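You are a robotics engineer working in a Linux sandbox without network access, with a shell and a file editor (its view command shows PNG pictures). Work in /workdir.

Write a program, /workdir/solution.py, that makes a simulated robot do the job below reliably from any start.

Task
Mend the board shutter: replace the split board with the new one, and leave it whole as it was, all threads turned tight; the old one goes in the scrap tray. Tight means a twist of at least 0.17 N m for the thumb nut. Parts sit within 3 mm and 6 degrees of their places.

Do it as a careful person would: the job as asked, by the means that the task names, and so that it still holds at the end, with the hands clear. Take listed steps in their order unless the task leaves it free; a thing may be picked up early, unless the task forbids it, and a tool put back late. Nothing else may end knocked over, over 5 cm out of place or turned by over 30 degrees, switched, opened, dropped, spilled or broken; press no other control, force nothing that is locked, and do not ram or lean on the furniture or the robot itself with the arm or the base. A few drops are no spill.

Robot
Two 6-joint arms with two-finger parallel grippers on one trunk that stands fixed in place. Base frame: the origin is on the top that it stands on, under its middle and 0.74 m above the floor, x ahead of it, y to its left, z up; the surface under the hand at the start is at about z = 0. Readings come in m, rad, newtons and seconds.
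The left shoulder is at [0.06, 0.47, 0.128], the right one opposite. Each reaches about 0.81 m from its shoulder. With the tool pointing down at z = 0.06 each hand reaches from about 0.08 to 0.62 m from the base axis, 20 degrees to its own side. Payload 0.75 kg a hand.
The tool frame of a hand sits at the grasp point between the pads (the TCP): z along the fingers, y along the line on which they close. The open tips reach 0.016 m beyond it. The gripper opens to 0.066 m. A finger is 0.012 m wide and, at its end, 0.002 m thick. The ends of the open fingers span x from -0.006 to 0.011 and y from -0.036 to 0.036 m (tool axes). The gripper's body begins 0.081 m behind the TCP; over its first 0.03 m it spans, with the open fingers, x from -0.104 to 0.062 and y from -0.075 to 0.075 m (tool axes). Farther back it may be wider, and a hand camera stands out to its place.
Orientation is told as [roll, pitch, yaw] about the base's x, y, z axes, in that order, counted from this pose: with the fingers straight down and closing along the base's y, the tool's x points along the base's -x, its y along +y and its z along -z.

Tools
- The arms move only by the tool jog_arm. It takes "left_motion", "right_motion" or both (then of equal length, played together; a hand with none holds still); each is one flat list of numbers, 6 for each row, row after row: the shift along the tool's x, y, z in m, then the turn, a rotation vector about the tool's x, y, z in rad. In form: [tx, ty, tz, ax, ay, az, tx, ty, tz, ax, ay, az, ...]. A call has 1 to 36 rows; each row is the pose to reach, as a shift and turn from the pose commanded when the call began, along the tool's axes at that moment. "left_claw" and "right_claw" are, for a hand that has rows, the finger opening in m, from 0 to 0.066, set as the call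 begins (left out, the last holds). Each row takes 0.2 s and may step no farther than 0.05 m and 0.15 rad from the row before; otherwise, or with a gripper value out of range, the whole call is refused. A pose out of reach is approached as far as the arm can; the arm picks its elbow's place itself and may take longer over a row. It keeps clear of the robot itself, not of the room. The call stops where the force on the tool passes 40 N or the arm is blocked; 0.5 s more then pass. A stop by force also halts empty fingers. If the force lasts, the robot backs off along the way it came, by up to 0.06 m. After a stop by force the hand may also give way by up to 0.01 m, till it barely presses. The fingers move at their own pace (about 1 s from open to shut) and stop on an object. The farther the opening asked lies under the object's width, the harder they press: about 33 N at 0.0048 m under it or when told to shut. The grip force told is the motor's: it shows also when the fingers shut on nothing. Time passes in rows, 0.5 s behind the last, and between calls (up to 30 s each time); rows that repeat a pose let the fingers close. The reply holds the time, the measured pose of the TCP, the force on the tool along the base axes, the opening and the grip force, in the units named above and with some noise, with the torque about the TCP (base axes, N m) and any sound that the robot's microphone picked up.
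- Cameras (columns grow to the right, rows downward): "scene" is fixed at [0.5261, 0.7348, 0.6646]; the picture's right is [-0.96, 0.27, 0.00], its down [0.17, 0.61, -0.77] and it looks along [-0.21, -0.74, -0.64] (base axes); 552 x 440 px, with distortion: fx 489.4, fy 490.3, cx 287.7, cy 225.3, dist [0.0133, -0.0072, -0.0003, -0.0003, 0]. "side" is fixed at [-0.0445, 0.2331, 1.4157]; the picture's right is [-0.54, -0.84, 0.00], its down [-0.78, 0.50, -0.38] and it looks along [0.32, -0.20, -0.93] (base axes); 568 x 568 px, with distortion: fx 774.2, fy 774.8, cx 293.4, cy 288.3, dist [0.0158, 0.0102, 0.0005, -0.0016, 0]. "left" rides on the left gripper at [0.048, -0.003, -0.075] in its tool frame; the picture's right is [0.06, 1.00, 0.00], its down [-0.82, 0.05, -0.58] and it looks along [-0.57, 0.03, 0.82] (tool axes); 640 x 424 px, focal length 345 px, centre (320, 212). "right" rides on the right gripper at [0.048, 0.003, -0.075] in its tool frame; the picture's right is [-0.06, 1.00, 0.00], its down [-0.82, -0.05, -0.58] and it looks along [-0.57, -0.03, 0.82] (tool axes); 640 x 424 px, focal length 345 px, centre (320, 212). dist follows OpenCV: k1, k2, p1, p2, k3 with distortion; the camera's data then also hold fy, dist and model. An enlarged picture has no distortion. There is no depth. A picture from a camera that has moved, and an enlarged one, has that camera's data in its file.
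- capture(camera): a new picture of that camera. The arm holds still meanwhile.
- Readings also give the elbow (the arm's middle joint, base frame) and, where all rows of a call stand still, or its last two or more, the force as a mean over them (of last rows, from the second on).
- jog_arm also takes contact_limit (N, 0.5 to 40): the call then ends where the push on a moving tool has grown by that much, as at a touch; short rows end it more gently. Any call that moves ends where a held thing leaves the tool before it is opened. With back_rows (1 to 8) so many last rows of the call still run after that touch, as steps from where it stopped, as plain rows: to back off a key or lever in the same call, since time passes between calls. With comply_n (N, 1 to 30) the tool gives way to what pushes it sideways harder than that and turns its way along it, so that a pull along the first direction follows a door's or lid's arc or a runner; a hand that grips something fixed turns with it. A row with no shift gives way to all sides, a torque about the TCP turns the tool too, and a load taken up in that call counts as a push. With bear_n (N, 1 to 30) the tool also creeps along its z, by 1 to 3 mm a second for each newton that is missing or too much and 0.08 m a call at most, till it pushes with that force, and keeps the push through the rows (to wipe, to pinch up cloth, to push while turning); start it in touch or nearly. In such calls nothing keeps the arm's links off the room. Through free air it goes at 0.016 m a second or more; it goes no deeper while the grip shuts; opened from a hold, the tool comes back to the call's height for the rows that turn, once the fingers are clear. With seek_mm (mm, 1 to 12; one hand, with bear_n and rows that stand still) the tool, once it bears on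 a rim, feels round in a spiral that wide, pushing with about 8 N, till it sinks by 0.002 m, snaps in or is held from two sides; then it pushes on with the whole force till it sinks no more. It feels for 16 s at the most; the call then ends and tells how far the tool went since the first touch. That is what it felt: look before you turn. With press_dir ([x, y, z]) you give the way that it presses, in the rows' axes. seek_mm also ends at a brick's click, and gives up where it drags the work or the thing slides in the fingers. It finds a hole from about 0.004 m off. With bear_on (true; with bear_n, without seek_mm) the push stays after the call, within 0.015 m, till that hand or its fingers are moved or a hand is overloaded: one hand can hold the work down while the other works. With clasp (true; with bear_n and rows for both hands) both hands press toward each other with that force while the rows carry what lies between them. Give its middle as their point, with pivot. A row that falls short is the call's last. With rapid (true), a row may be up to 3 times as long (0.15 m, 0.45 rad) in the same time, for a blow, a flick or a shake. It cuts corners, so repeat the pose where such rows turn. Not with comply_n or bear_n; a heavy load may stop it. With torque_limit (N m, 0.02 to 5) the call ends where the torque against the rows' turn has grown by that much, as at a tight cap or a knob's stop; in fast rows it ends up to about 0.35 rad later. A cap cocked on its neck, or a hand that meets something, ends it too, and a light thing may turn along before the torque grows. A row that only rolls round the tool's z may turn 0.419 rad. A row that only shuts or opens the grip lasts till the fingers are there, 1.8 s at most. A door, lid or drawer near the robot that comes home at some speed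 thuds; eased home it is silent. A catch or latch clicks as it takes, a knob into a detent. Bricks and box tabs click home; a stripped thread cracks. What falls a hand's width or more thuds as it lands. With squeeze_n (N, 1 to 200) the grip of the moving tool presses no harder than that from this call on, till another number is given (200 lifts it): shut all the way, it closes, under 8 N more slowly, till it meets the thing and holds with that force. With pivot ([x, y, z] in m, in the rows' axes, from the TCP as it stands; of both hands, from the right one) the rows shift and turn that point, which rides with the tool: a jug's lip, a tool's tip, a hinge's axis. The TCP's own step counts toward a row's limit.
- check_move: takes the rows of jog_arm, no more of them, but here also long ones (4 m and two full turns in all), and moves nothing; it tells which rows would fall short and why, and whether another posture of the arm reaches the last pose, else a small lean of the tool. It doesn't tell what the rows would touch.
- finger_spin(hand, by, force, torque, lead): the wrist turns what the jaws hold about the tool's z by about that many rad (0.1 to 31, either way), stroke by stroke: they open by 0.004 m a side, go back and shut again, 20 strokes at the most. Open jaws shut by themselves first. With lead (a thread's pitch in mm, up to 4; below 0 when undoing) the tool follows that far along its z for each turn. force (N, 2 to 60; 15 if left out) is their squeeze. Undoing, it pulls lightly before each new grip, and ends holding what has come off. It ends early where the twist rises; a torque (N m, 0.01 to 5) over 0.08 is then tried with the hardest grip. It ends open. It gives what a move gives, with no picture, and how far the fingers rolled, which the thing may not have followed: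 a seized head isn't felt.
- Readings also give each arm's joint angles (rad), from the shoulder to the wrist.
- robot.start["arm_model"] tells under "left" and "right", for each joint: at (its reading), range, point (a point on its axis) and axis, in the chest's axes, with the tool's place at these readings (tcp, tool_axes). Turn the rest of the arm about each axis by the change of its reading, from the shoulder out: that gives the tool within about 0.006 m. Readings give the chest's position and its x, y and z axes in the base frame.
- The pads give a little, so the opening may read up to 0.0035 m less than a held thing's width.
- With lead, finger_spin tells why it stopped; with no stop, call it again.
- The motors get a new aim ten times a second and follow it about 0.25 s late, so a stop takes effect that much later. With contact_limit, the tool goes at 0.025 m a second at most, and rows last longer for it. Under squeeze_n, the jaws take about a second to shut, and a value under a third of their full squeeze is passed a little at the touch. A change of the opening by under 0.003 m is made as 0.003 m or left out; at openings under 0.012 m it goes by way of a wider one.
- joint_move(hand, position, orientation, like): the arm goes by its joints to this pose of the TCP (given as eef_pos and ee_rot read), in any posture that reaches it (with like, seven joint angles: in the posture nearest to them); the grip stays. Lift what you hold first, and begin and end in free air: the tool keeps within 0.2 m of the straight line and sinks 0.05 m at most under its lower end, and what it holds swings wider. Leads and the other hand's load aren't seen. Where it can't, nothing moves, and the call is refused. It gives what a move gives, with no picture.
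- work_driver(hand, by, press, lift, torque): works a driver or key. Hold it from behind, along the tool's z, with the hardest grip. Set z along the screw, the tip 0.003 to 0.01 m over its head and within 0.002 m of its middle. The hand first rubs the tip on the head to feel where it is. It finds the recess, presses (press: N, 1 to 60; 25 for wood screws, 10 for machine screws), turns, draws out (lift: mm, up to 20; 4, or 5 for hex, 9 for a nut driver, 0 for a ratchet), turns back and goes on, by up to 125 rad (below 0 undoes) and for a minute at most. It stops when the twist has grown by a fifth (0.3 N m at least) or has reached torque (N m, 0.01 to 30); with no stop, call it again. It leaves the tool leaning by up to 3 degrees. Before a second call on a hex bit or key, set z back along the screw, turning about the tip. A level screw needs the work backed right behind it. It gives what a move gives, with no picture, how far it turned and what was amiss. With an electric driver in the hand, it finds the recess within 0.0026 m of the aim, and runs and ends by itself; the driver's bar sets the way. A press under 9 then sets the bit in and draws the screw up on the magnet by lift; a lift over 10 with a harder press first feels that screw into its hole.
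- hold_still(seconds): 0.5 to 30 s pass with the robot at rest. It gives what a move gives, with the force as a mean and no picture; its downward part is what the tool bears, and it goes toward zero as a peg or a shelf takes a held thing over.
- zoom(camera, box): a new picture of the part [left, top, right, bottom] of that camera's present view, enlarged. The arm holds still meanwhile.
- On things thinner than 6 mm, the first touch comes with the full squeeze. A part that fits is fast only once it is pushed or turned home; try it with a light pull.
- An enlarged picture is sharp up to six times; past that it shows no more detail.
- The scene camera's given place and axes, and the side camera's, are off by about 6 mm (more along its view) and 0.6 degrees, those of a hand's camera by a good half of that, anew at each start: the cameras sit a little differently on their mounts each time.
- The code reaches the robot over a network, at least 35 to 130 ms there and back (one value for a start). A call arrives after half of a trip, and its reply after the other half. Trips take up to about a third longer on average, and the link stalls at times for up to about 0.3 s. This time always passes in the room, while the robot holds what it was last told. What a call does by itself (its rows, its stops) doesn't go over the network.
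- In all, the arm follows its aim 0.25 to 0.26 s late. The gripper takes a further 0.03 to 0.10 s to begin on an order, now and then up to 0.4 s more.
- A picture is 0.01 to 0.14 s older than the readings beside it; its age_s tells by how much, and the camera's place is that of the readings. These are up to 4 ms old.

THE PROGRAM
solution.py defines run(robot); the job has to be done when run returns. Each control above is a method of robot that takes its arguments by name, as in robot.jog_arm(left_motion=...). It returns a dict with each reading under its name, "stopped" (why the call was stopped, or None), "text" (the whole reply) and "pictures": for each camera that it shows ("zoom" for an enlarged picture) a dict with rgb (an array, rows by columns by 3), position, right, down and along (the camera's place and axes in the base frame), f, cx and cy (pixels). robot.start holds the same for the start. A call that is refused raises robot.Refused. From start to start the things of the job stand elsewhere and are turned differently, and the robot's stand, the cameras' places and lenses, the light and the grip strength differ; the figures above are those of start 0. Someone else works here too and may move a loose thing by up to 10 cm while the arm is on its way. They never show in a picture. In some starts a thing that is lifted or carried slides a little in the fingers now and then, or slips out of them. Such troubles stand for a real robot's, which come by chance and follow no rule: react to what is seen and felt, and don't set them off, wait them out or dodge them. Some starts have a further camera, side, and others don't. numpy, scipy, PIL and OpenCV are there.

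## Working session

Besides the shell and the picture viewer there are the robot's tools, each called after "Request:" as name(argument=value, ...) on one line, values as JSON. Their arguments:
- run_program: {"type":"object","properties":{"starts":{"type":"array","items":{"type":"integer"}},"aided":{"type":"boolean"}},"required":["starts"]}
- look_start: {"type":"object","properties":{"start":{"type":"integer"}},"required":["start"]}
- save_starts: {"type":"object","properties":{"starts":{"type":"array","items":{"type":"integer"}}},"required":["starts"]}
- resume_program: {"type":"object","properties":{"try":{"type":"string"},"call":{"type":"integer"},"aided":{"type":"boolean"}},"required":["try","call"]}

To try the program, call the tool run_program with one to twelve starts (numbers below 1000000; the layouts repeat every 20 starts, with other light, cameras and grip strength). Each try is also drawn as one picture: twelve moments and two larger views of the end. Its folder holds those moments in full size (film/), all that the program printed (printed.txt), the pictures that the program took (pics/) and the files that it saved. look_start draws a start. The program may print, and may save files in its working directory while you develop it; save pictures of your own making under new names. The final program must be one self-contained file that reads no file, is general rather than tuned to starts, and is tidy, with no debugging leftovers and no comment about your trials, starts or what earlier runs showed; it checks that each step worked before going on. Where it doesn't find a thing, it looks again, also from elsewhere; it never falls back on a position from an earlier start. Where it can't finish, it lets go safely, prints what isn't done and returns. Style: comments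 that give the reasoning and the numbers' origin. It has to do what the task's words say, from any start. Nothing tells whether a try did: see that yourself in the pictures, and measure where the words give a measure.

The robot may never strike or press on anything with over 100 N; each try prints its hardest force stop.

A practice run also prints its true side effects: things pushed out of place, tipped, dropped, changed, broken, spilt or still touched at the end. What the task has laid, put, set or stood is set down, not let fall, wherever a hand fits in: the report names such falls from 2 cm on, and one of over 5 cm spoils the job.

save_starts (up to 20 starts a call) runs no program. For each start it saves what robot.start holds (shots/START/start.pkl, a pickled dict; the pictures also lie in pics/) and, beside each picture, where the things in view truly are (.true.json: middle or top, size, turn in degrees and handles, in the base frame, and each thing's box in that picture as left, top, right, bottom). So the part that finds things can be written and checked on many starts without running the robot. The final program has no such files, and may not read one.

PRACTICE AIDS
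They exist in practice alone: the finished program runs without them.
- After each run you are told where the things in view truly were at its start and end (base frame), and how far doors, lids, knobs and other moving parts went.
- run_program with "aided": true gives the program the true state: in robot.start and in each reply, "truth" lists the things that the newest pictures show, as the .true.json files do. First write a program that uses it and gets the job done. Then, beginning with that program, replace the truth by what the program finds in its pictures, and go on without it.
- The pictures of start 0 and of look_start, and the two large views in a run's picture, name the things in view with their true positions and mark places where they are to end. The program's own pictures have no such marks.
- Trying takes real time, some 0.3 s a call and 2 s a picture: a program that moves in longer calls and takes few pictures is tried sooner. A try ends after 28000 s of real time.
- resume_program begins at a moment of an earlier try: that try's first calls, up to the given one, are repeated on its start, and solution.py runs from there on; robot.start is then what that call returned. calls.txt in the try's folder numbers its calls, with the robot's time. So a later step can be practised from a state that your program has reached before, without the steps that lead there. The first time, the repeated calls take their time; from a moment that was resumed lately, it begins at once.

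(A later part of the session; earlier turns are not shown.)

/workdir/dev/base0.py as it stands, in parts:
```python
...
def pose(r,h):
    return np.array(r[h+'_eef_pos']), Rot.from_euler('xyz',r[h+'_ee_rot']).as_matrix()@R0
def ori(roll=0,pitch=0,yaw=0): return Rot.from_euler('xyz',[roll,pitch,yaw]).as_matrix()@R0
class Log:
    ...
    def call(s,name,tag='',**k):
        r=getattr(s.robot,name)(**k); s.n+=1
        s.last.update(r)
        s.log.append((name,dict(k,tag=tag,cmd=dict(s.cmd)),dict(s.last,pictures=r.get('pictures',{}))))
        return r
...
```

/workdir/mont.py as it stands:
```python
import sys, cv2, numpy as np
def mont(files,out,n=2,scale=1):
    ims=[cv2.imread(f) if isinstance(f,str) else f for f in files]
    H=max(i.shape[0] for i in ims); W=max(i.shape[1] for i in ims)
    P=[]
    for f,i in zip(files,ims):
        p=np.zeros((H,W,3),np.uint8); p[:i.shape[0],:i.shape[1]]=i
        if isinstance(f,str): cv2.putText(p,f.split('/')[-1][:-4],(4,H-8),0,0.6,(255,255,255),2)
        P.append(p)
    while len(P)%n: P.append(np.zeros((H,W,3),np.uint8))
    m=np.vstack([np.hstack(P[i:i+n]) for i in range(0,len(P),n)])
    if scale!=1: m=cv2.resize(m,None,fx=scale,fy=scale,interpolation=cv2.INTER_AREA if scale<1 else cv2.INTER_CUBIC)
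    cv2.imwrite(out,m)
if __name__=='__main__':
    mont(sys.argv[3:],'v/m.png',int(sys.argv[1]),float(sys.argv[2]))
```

View /workdir/v/m.png

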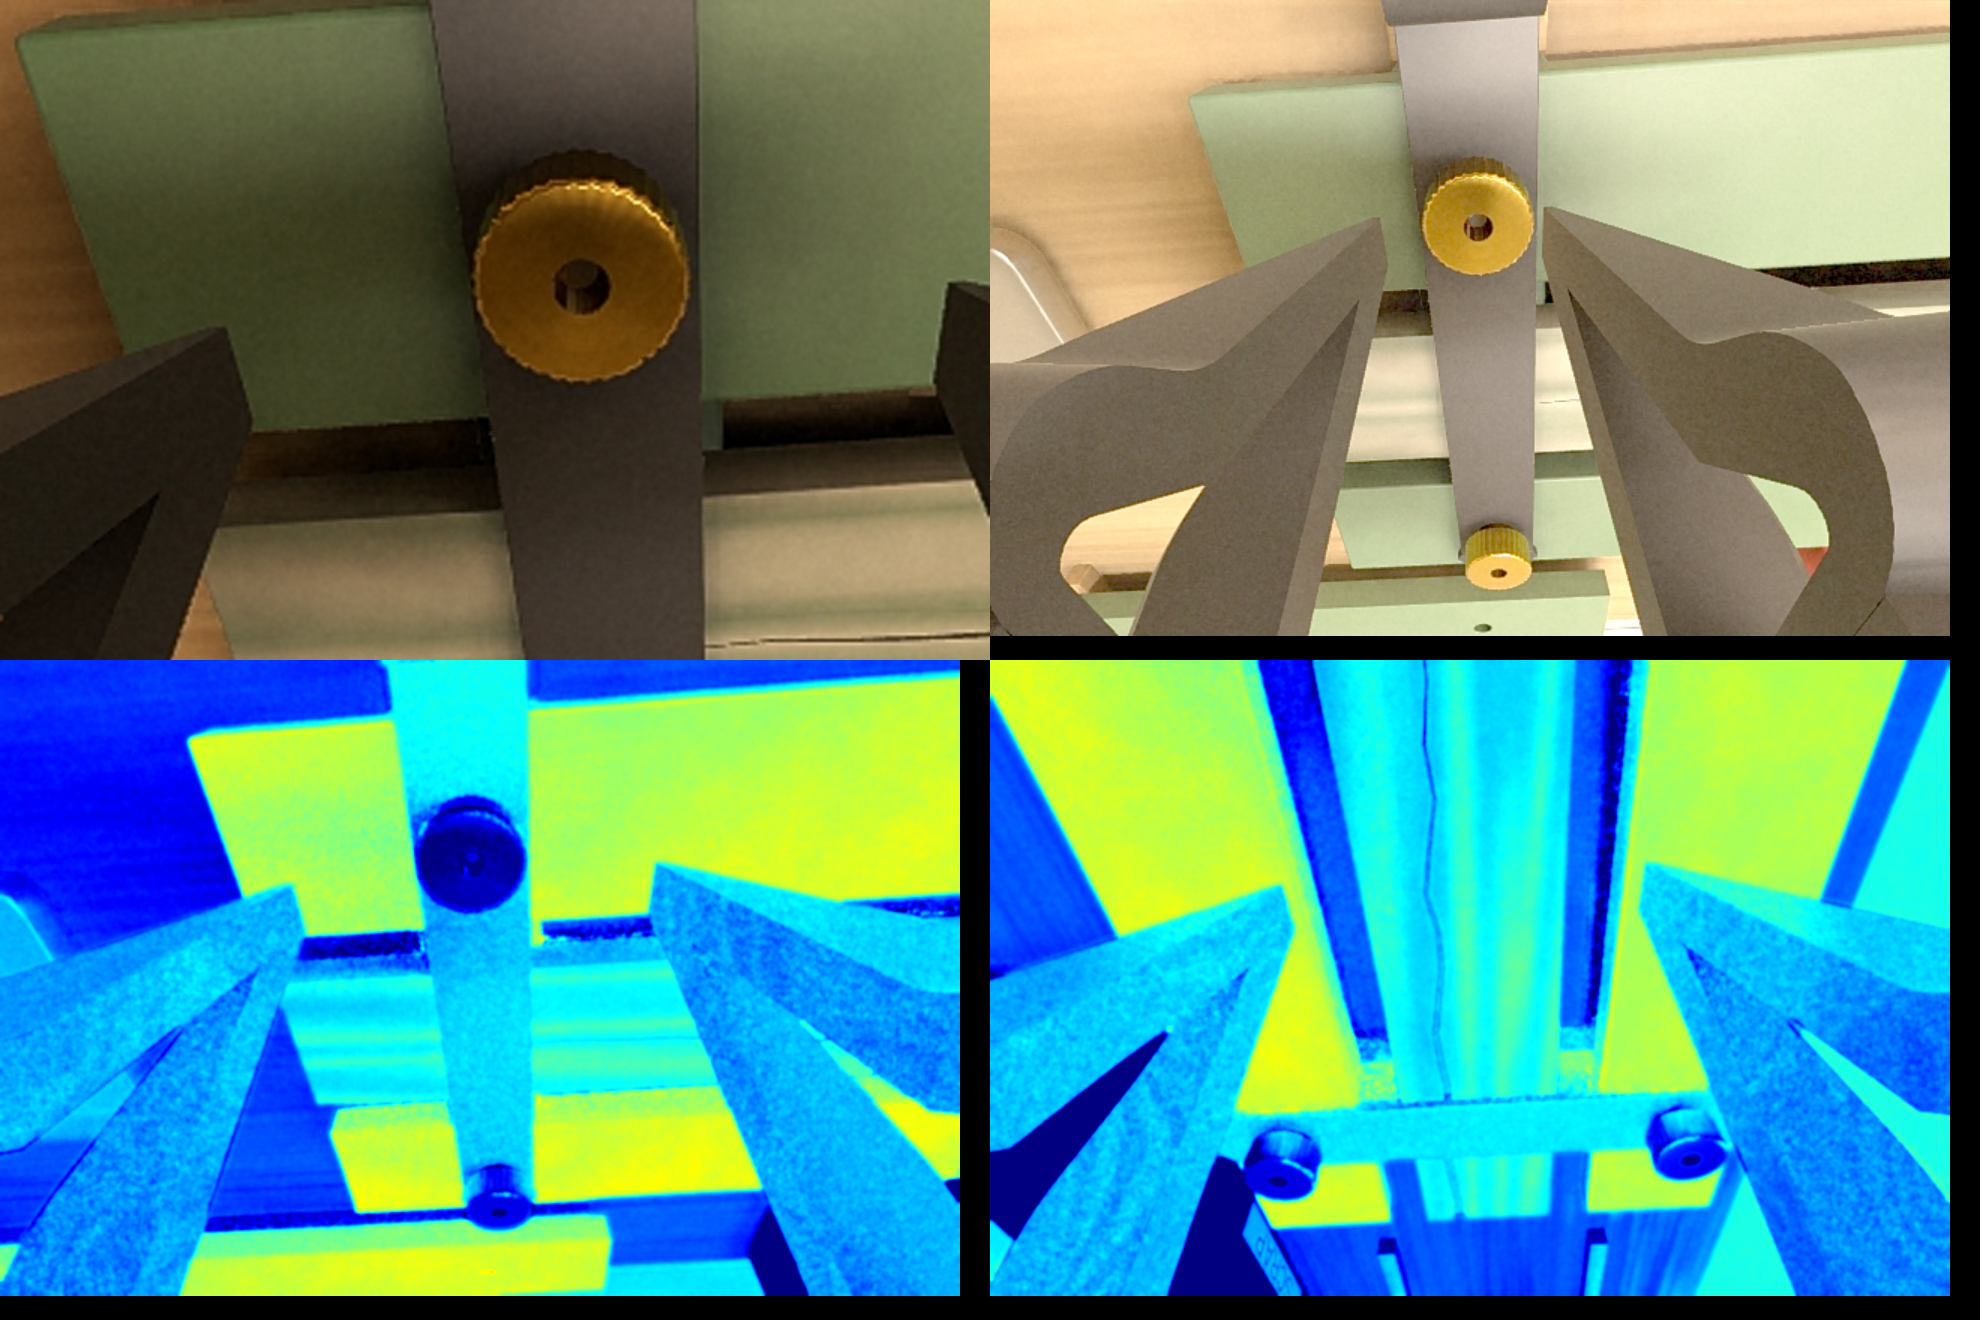

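```bash
cd /workdir; cat > /tmp/a.py <<'E'
import pickle, cv2, numpy as np
from mont import mont
log=pickle.load(open('runs/003_start0/log.pkl','rb'))
caps=[e for i,e in enumerate(log) if e[0]=='capture']
def im(i): return caps[i][2]['pictures'][caps[i][1]['camera']]['rgb']
out=[]
for i in (35,31,32,33):
    a=im(i)
    g=(np.clip((a/255.)**0.5*1.3,0,1)*255).astype(np.uint8)[:,:,::-1]
    g=cv2.resize(g,None,fx=1.5,fy=1.5)
    for x in range(0,640,40):
        cv2.line(g,(int(x*1.5),0),(int(x*1.5),640),(255,0,0),1); cv2.putText(g,str(x),(int(x*1.5)+2,12),0,0.4,(0,0,255),1)
    for y in range(0,424,40):
        cv2.line(g,(0,int(y*1.5)),(960,int(y*1.5)),(255,0,0),1); cv2.putText(g,str(y),(2,int(y*1.5)-2),0,0.4,(0,0,255),1)
    out.append(g); print(caps[i][2]['right_finger_gap'])
mont(out,'v/m.png',2,1)
from scipy.spatial.transform import Rotation as Rot
R0=np.diag([-1.,1,-1])
for s in range(4):
  d=pickle.load(open(f'shots/{s}/start.pkl','rb'))
  for h in('left','right'):
    p=d['pictures'][h]; R=Rot.from_euler('xyz',d[h+'_ee_rot']).as_matrix()@R0
    print(h,np.round(R.T@(p['position']-d[h+'_eef_pos']),4),np.round(R.T@p['right'],4),np.round(R.T@p['along'],4),p['f'],p['cx'],p['cy'],p['rgb'].shape)
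E
python3 - < /tmp/a.py
```

```text
0.0655
0.0451
0.03
0.0241
left [ 0.0478 -0.0035 -0.075 ] [ 0.0614  0.9981 -0.001 ] [-0.5735  0.0361  0.8184] 344.8 320.0 212.0 (424, 640, 3)
right [ 0.0478  0.0024 -0.0747] [-0.0578  0.9983 -0.0028] [-0.5739 -0.0309  0.8184] 344.8 320.0 212.0 (424, 640, 3)
left [ 0.0479 -0.0025 -0.0747] [ 0.06    0.9981 -0.0012] [-0.5746  0.0355  0.8178] 344.8 320.0 212.0 (424, 640, 3)
right [ 0.048   0.003  -0.0749] [-0.0595  0.9982 -0.0017] [-0.575  -0.0328  0.8175] 344.8 320.0 212.0 (424, 640, 3)
left [ 0.0478 -0.0034 -0.0746] [ 0.0591  0.9983 -0.0017] [-0.5749  0.0354  0.8175] 344.8 320.0 212.0 (424, 640, 3)
right [ 0.0478  0.0028 -0.0747] [-0.0598  0.9982 -0.0028] [-0.5748 -0.0322  0.8176] 344.8 320.0 212.0 (424, 640, 3)
left [ 0.0482 -0.0033 -0.0745] [ 5.960e-02  9.983e-01 -9.000e-04] [-0.5739  0.035   0.8183] 344.8 320.0 212.0 (424, 640, 3)
right [ 0.0484  0.0028 -0.0748] [-0.0604  0.9982 -0.0011] [-0.5741 -0.0338  0.818 ] 344.8 320.0 212.0 (424, 640, 3)
```

View /workdir/v/m.png

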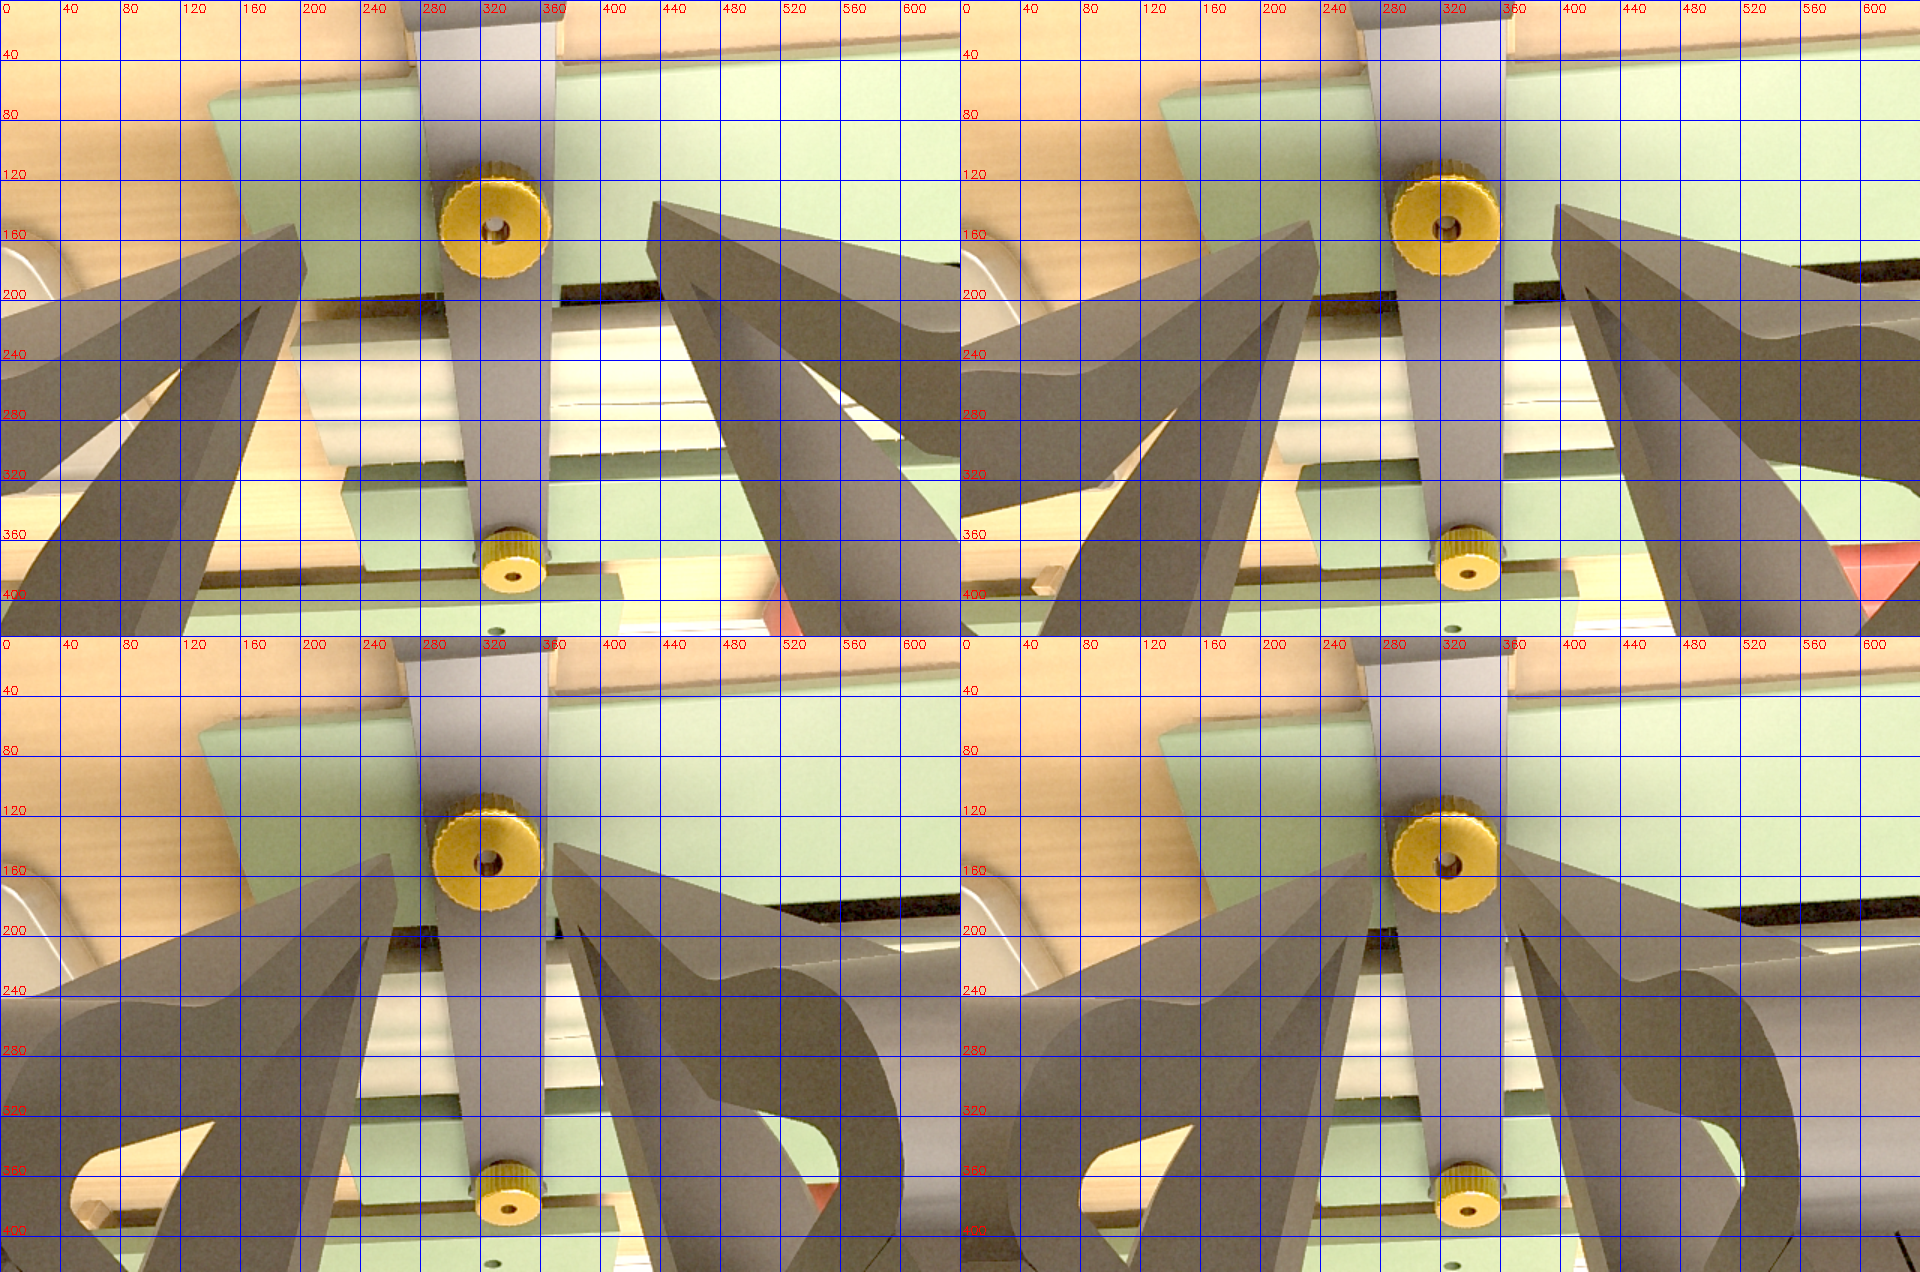

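```bash
cd /workdir; cat > /tmp/a.py <<'E'
import pickle, cv2, numpy as np
from scipy.spatial.transform import Rotation as Rot
from scipy.optimize import least_squares
R0=np.diag([-1.,1,-1])
# nominal mounts, averaged
M={}
for h in('left','right'):
    A=[]
    for s in range(20):
        d=pickle.load(open(f'shots/{s}/start.pkl','rb'))
        p=d['pictures'][h]; R=Rot.from_euler('xyz',d[h+'_ee_rot']).as_matrix()@R0
        A.append(np.r_[R.T@(p['position']-d[h+'_eef_pos']),R.T@p['right'],R.T@p['down'],R.T@p['along']])
    A=np.array(A); print(h,np.round(A.mean(0),4),np.round(A.std(0),4)); M[h]=A.mean(0)
def proj(h,c,w,X):
    m=M[h]; R=np.c_[m[3:6],m[6:9],m[9:12]]; R=Rot.from_rotvec(w).as_matrix()@R
    Y=(X-m[:3]-c)@R
    return Y[:,:2]/Y[:,2:]*344.8+[319.5,211.5]
# hand-picked, start 0 right
obs={0.0655:dict(P1=[(196,150),(436,134)],P2=[(204,181),(431,166)],P3=[(120,424),(566,424)],P4=[(0,212),(640,175)]),
     0.0451:dict(P1=[(233,147),(397,136)],P2=[(239,178),(395,169)],P3=[(173,424),(498,424)],P4=[(0,231),(620,193)]),
     0.0300:dict(P1=[(260,145),(369,138)],P2=[(265,177),(368,171)],P3=[(212,424),(447,424)],P4=[(20,240),(603,211)]),}
def res(v):
    r=[]
    c=v[:3]; x0,x2,x3,x4,y4=v[3:]
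    for g,o in obs.items():
        for k,sg in enumerate((-1,1)):
            X=np.array([[x0,sg*g/2,.016],[x2,sg*g/2,.016],[x3,sg*g/2,-.04],[x0,sg*(g/2+.002),.016],[x4,sg*(g/2+y4),-.04]])
            u=proj('right',c,np.zeros(3),X)
            r+=list(u[0]-o['P1'][k])+list(u[1]-o['P2'][k])
            for a,b,q in((u[1],u[2],o['P3'][k]),(u[3],u[4],o['P4'][k])):
                t=(b-a)/np.linalg.norm(b-a); r.append(t[0]*(q[1]-a[1])-t[1]*(q[0]-a[0]))
    r.append((x0+x2)*1e4)
    return r
s=least_squares(res,[0,0,0,.006,-.006,-.015,.015,.02],x_scale=1e-3); print(np.round(s.x*1e3,2),np.round(s.fun,1))
E
python3 - < /tmp/a.py
```

```text
left [ 4.790e-02 -3.000e-03 -7.470e-02  5.980e-02  9.982e-01 -4.000e-04
 -8.165e-01  4.870e-02 -5.753e-01 -5.743e-01  3.470e-02  8.179e-01] [0.0003 0.0005 0.0002 0.0007 0.0001 0.0015 0.0006 0.001  0.0008 0.0008
 0.0013 0.0006]
right [ 4.790e-02  2.900e-03 -7.470e-02 -5.950e-02  9.982e-01 -5.000e-04
 -8.165e-01 -4.900e-02 -5.752e-01 -5.742e-01 -3.380e-02  8.180e-01] [0.0003 0.0003 0.0002 0.0009 0.0001 0.0013 0.0006 0.0009 0.0008 0.0008
 0.0013 0.0005]
[-4.68 -0.58  3.11  4.94 -4.94 -8.79 18.76 19.48] [  4.4  -1.8   5.1  -1.5 -16.4  -1.4   4.9   0.8   5.    1.5  -0.9  -0.3
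   4.1  -0.8   4.8  -0.4  -2.9   0.    5.7   0.9   5.    0.4  -9.    0.6
   4.4  -0.3   4.6  -0.7   8.9   3.1   5.6   0.5   5.5  -0.2 -13.7   2.
  -0. ]
```

```bash
cd /workdir; python3 - <<'E'
src=open('/tmp/a.py').read()
src=src.replace("c=v[:3]; x0,x2,x3,x4,y4=v[3:]","c=v[:3]; x0,x2,x3,x4,y4,y3=v[3:9]; w=v[9:12]; r+=list(w/0.01)").replace("[x3,sg*g/2,-.04]","[x3,sg*(g/2+y3),-.04]").replace("np.zeros(3),X","w,X").replace(".015,.02]",".015,.02,0,0,0,0]")
exec(src)
E
```

```text
left [ 4.790e-02 -3.000e-03 -7.470e-02  5.980e-02  9.982e-01 -4.000e-04
 -8.165e-01  4.870e-02 -5.753e-01 -5.743e-01  3.470e-02  8.179e-01] [0.0003 0.0005 0.0002 0.0007 0.0001 0.0015 0.0006 0.001  0.0008 0.0008
 0.0013 0.0006]
right [ 4.790e-02  2.900e-03 -7.470e-02 -5.950e-02  9.982e-01 -5.000e-04
 -8.165e-01 -4.900e-02 -5.752e-01 -5.742e-01 -3.380e-02  8.180e-01] [0.0003 0.0003 0.0002 0.0009 0.0001 0.0013 0.0006 0.0009 0.0008 0.0008
 0.0013 0.0005]
[ -4.59  -2.07   2.73   4.94  -4.94 -18.37  18.71  19.61   4.47 -26.1
   0.73  -6.61] [-2.6  0.1 -0.7 -0.1 -1.   0.7 -0.6 -6.1 -0.4 -0.5  0.5 -0.3  0.9 -5.8
  0.5  0.  -0.2  0.8  0.3 -1.8  1.6  1.   0.8  0.3  0.  -1.7  2.1  0.6
  0.1  0.7 -0.2  2.3  5.1  1.3  0.5  1.2 -0.4  2.6  4.3  0. ]
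```

```bash
cd /workdir; cat > dev/geom.py <<'E'
import numpy as np
import cv2
from scipy.spatial.transform import Rotation

MM = 0.001
DEG = np.pi / 180
DOWN = np.diag([-1.0, 1.0, -1.0])  # tool axes with the fingers straight down, closing along y


# ---------------------------------------------------------------- rigid poses (4 x 4 matrices)

def pose(p=(0, 0, 0), R=None):
    T = np.eye(4)
    T[:3, 3] = p
    if R is not None:
        T[:3, :3] = R
    return T


def rot(w):
    return Rotation.from_rotvec(np.array(w, float)).as_matrix()


def rotvec(R):
    return Rotation.from_matrix(R).as_rotvec()


def flat(x, y, z=0.0, yaw=0.0):
    return pose((x, y, z), rot((0, 0, yaw)))


def inv(T):
    return pose(-T[:3, :3].T @ T[:3, 3], T[:3, :3].T)


def apply(T, X):
    return np.asarray(X, float) @ T[:3, :3].T + T[:3, 3]


def nudge(v):
    """The pose of a six-number step: shift, then rotation vector."""
    return pose(v[:3], rot(v[3:]))


def step_of(T):
    return np.r_[T[:3, 3], rotvec(T[:3, :3])]


def yaw_of(T):
    return np.arctan2(T[1, 0], T[0, 0])


def tilt_of(T):
    return np.arccos(min(1.0, abs(T[2, 2])))


def unit(v):
    v = np.asarray(v, float)
    return v / np.maximum(np.linalg.norm(v, axis=-1, keepdims=True), 1e-12)


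def wrap(a, period=2 * np.pi):
    return (a + period / 2) % period - period / 2
E
cat > dev/view0.py <<'E'
from dev.geom import *
class View:
    def __init__(s,pic):
        s.img=pic['rgb'].astype(np.float32); s.f=pic['f']; s.c=np.array([pic['cx'],pic['cy']])-0.5
        s.h,s.w=s.img.shape[:2]
    def project(s,Y):
        return Y[...,:2]/np.maximum(Y[...,2:],1e-3)*s.f+s.c
    def sample(s,uv):
        sh=uv.shape[:-1]; m=uv.reshape(sh[0],-1,2).astype(np.float32)
        return cv2.remap(s.img,m,None,cv2.INTER_LINEAR,borderMode=cv2.BORDER_REPLICATE).reshape(*sh,3)
    def profile(s,uv,n,reach,along=(-2,-1,0,1,2)):
        t=np.c_[-n[:,1],n[:,0]]; o=np.arange(-reach,reach+.01,0.5)
        P=uv[:,None,None]+o[None,:,None,None]*n[:,None,None]+np.array(along)[None,None,:,None]*t[:,None,None]
        return o,s.sample(P).mean(2)
E
cat > /tmp/a.py <<'E'
import pickle
from dev.view0 import *
from scipy.optimize import least_squares
from mont import mont
MOUNT={}
for h,sg in(('left',1),('right',-1)):
    MOUNT[h]=pose((0.0479,-sg*0.003,-0.0747),rot((0,0,-sg*0.0597))@np.c_[[0,1,0],[-.818,0,-.5752],[-.5752,0,.818]])
    u,_,vt=np.linalg.svd(MOUNT[h][:3,:3]); MOUNT[h][:3,:3]=u@vt
    print(np.round(MOUNT[h],4))
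sets=[]
for s in range(20):
    d=pickle.load(open(f'shots/{s}/start.pkl','rb'))
    for h in('left','right'): sets.append((h,[(View(d['pictures'][h]),d[h+'_finger_gap'])]))
for s in (0,6):
    log=pickle.load(open(f'runs/003_start{s}/log.pkl','rb'))
    caps=[e for e in log if e[0]=='capture']
    for h,idx in(('right',[1,26,27,31,32,33]),('left',[37,62,63,67,68,69])):
        sets.append((h,[(View(caps[i][2]['pictures'][h]),caps[i][2][h+'_finger_gap']) for i in idx]))
def model(m,g):
    x0,x2,x3,y3,x4,y4,t0=m
    X=[];D=[]
    for sg in(-1,1):
        P0=np.array([x0,g/2+t0,.016]);P1=np.array([x0,g/2,.016]);P2=np.array([x2,g/2,.016]);P3=np.array([x3,g/2+y3,-.04]);P4=np.array([x4,g/2+y4,-.04])
        for a,b,ts in((P4,P0,np.linspace(.3,.95,14)),(P1,P2,np.linspace(.2,.8,5)),(P2,P3,np.linspace(.05,.8,14))):
            a=a*[1,sg,1];b=b*[1,sg,1]
            X+=[a+(b-a)*t for t in ts]; D+=[unit(b-a)*sg]*len(ts)
    return np.array(X),np.array(D)
m=np.array([.005,-.005,-.018,.004,.0187,.0196,.002])
def cam(h,v): return inv(pose(v[:3])@MOUNT[h]@pose(R=rot(v[3:])))
def measure(V,T,X,D,reach):
    uv=V.project(apply(T,X)); t=unit(V.project(apply(T,X+D*1e-4))-uv); n=np.c_[t[:,1],-t[:,0]]
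    o,P=V.profile(uv,n,reach+3)
    L=P.sum(2)/3; g=L[:,4:]-L[:,:-4]; o=o[2:-2]
    sc=g/(L[:,:-4]+15)*(L[:,:-4]<85)
    k=np.argmax(sc[:,2:-2],1)+2
    gg=L[:,2:]-L[:,:-2]; gg=gg[:,1:-1]
    i=np.arange(len(k))
    for _ in range(2):
        k=np.clip(k+np.argmax(np.c_[gg[i,k-1],gg[i,k],gg[i,k+1]],1)-1,1,gg.shape[1]-2)
    a,b,c=gg[i,k-1],gg[i,k],gg[i,k+1]
    d=o[k]+0.5*np.clip(0.5*(a-c)/np.minimum(a-2*b+c,-1e-3),-1,1)
    ok=(b>8)&(uv[:,0]>5)&(uv[:,0]<V.w-5)&(uv[:,1]<V.h-5)
    return uv+d[:,None]*n,n,ok
cs=np.zeros((len(sets),6))
for reach in(30,15,8,4,3,3):
    obs=[[measure(V,cam(h,c),*model(m,g),reach) for V,g in S] for (h,S),c in zip(sets,cs)]
    def r1(c,m,k):
        h,S=sets[k]; r=[c[:3]/.004,c[3:]/.005]
        for (V,g),(q,n,ok) in zip(S,obs[k]):
            r.append((((V.project(apply(cam(h,c),model(m,g)[0]))-q)*n).sum(1))[ok]/0.5)
        return np.concatenate(r)
    if reach>8:
        for k in range(len(sets)): cs[k]=least_squares(r1,cs[k],args=(m,k),loss='cauchy',f_scale=reach/2,x_scale=1e-3).x
    else:
        for it in range(4):
            n=7+6*len(sets); H=np.zeros((n,n)); b=np.zeros(n)
            for k in range(len(sets)):
                r=r1(cs[k],m,k); J=np.array([(r1(cs[k]+e[7:],m+e[:7],k)-r)/1e-6 for e in np.eye(13)*1e-6]).T
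                w=1/(1+(r/2)**2); w[:6]=1; ix=np.r_[0:7,7+6*k:13+6*k]
                H[np.ix_(ix,ix)]+=J.T@(J*w[:,None]); b[ix]+=J.T@(w*r)
            H[:7,:7]+=np.eye(7)/.005**2
            d=-np.linalg.solve(H,b); m=m+d[:7]; cs+=d[7:].reshape(-1,6)
    print(reach,np.round(m*1e3,2),np.round(cs.mean(0)*1e3,2),np.round(cs.std(0)*1e3,2),np.median(np.abs(np.concatenate([r1(cs[k],m,k) for k in range(len(sets))])))*.5)
print(np.round(cs[[0,1,12,13,40,41,42,43]]*1e3,2))
print(np.round(cs[0:40:2].mean(0)*1e3,2),np.round(cs[1:40:2].mean(0)*1e3,2)); print(np.round(np.abs(cs[:,:3]).max(0)*1e3,1))
out=[]
for k,j in((3,0),(10,0),(40,4),(43,0)):
    h,S=sets[k]; V,g=S[j]; im=cv2.resize(V.img.astype(np.uint8)[:,:,::-1],None,fx=1.5,fy=1.5)
    for u,ok in zip(V.project(apply(cam(h,cs[k]),model(m,g)[0])),obs[k][j][2]): cv2.circle(im,tuple(np.int32(((u+.5)*1.5-.5)*16)),24,(0,255,0) if ok else (0,0,255),-1,cv2.LINE_AA,4)
    out.append(im)
mont(out,'v/m.png',2)
E
python3 - < /tmp/a.py
```

```text
[[ 0.0597 -0.8166 -0.5742  0.0479]
 [ 0.9982  0.0488  0.0343 -0.003 ]
 [ 0.     -0.5752  0.818  -0.0747]
 [ 0.      0.      0.      1.    ]]
[[-0.0597 -0.8166 -0.5742  0.0479]
 [ 0.9982 -0.0488 -0.0343  0.003 ]
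 [ 0.     -0.5752  0.818  -0.0747]
 [ 0.      0.      0.      1.    ]]
30 [  5.   -5.  -18.    4.   18.7  19.6   2. ] [-5.73 -0.04  7.83 22.86  4.    8.78] [ 9.01  8.91 19.87 65.27 43.31 76.52] 2.5810014035494055
15 [  5.   -5.  -18.    4.   18.7  19.6   2. ] [-4.91  0.46  2.65 40.25 -3.84  2.42] [ 9.51  7.79 18.34 76.74 42.86 84.02] 1.706078755134125
8 [ 2.25 -6.52 -3.17 -0.69 26.46  3.19 11.17] [-0.   -0.14  2.89  0.19 -0.56  1.23] [ 7.68  6.27 14.15  7.13  5.11 12.32] 1.3141591011388467
4 [ 2.79 -6.22  0.47 -2.34 26.69 -0.7  13.02] [-0.01 -0.43  3.    0.19 -0.62  0.59] [ 7.54  6.33 13.85  8.72  5.13  9.47] 0.5161288970040259
3 [ 2.24 -6.29  1.33 -3.09 26.35 -0.54 13.67] [-0.   -0.46  2.    0.17 -0.97  0.4 ] [ 7.58  6.07 13.22 10.63  5.96  9.79] 0.40696731040752837
3 [ 2.32 -6.33  2.55 -3.64 26.51 -1.36 13.73] [-0.   -0.27  1.96  0.17 -2.02  0.18] [ 7.45  6.03 13.09 10.79  6.96 10.19] 0.4454929292389938
[[ -7.67  -3.59   5.34  21.75  -0.19  23.  ]
 [ 13.33  -0.97  -3.01   2.92   0.55   2.24]
 [ -5.6   -3.1    2.04  26.76  -0.09   2.78]
 [ 10.44   6.35   1.6   -6.58  -7.29   1.29]
 [  2.11   2.61 -19.82  -6.35 -16.79 -12.77]
 [  2.92   1.69 -13.34   0.24   2.25  15.93]
 [ 10.76  -0.29  -5.01  -4.68 -29.61  -8.61]
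 [  6.94   3.76 -18.69   0.93  -7.27  -9.24]]
[-3.32 -3.51  7.65  4.16 -2.75 -0.16] [ 2.17  2.52 -0.5  -3.28  0.88  1.29]
[21.7 15.1 42.2]
```

View /workdir/v/m.png

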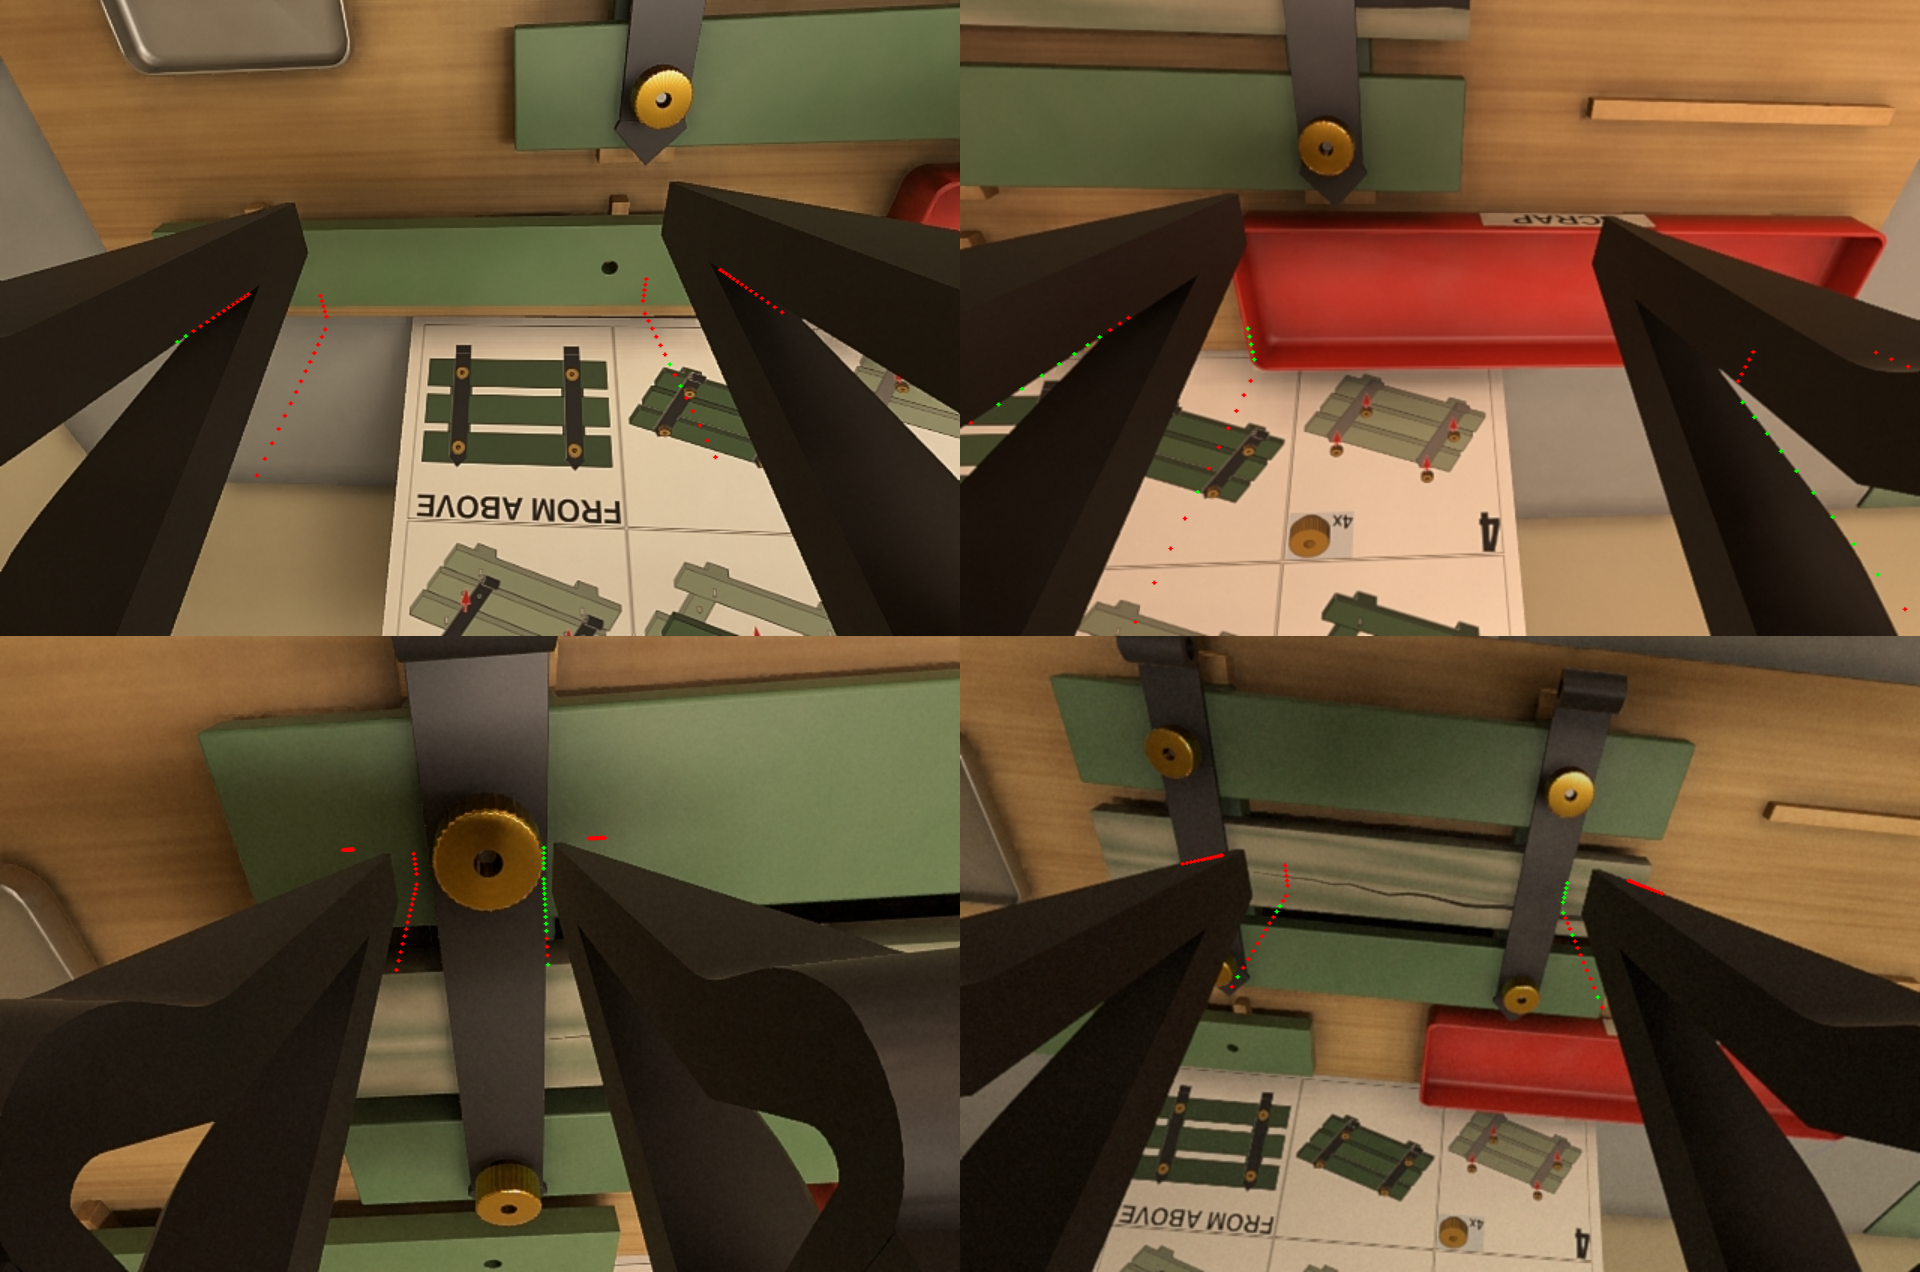

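```bash
cd /workdir; sed -i 's/unit(b-a)\*sg\]/-unit(b-a)*sg]/' /tmp/a.py; cp /tmp/a.py dev/fingerfit.py; python3 - < /tmp/a.py | tail -20
```

```text
[[-0.0597 -0.8166 -0.5742  0.0479]
 [ 0.9982 -0.0488 -0.0343  0.003 ]
 [ 0.     -0.5752  0.818  -0.0747]
 [ 0.      0.      0.      1.    ]]
30 [  5.   -5.  -18.    4.   18.7  19.6   2. ] [ -0.92  -0.25   0.65 -27.88   6.37  -4.91] [ 1.84  3.76  4.31 28.2  18.8  14.47] 1.092105652669503
15 [  5.   -5.  -18.    4.   18.7  19.6   2. ] [ -1.41  -0.29   0.15 -21.66   6.99  -3.19] [ 1.88  3.34  3.57 20.24 21.47 11.61] 0.8290951281506445
8 [  8.71  -1.15 -20.26   5.19  20.39  24.49   1.96] [-0.    0.04  0.84 -0.02  3.67 -1.59] [ 2.4   2.65  3.15  5.35 10.32  7.45] 0.08881851015818884
4 [  8.71  -1.19 -20.9    5.37  20.13  25.79   1.98] [-0.    0.17  0.75 -0.09  2.47 -0.63] [2.55 2.46 3.08 4.07 6.94 5.05] 0.0826285049930304
3 [  8.73  -1.17 -20.92   5.39  20.14  25.86   2.  ] [-0.    0.35  0.64 -0.12  0.88  0.58] [2.58 2.28 3.03 3.99 4.46 3.75] 0.07565200792580493
3 [  8.74  -1.17 -20.93   5.4   20.14  25.86   1.98] [ 0.    0.39  0.62 -0.11  0.6   0.77] [2.58 2.28 3.02 4.05 4.28 3.84] 0.07488004279514728
[[ 0.68 -0.58  2.12 -7.61  1.37 -0.36]
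 [-0.9   1.19  2.48  1.06 -3.36  4.26]
 [ 2.87  3.62  0.35 -1.25  4.91  0.07]
 [-2.99 -4.29 -1.49 -3.71  0.75  1.07]
 [-0.91  1.15  2.34  2.02 -2.86  4.17]
 [ 0.71 -0.62  2.06 -7.31  2.06 -0.21]
 [-3.02 -4.38 -1.52 -2.99  1.64  1.21]
 [ 2.83  3.55  0.22  0.06  5.65 -0.05]]
[ 0.16  0.06  0.85 -0.78  3.81 -0.72] [-0.14  0.8   0.37  0.94 -2.8   2.16]
[6.4 6.2 7.8]
```

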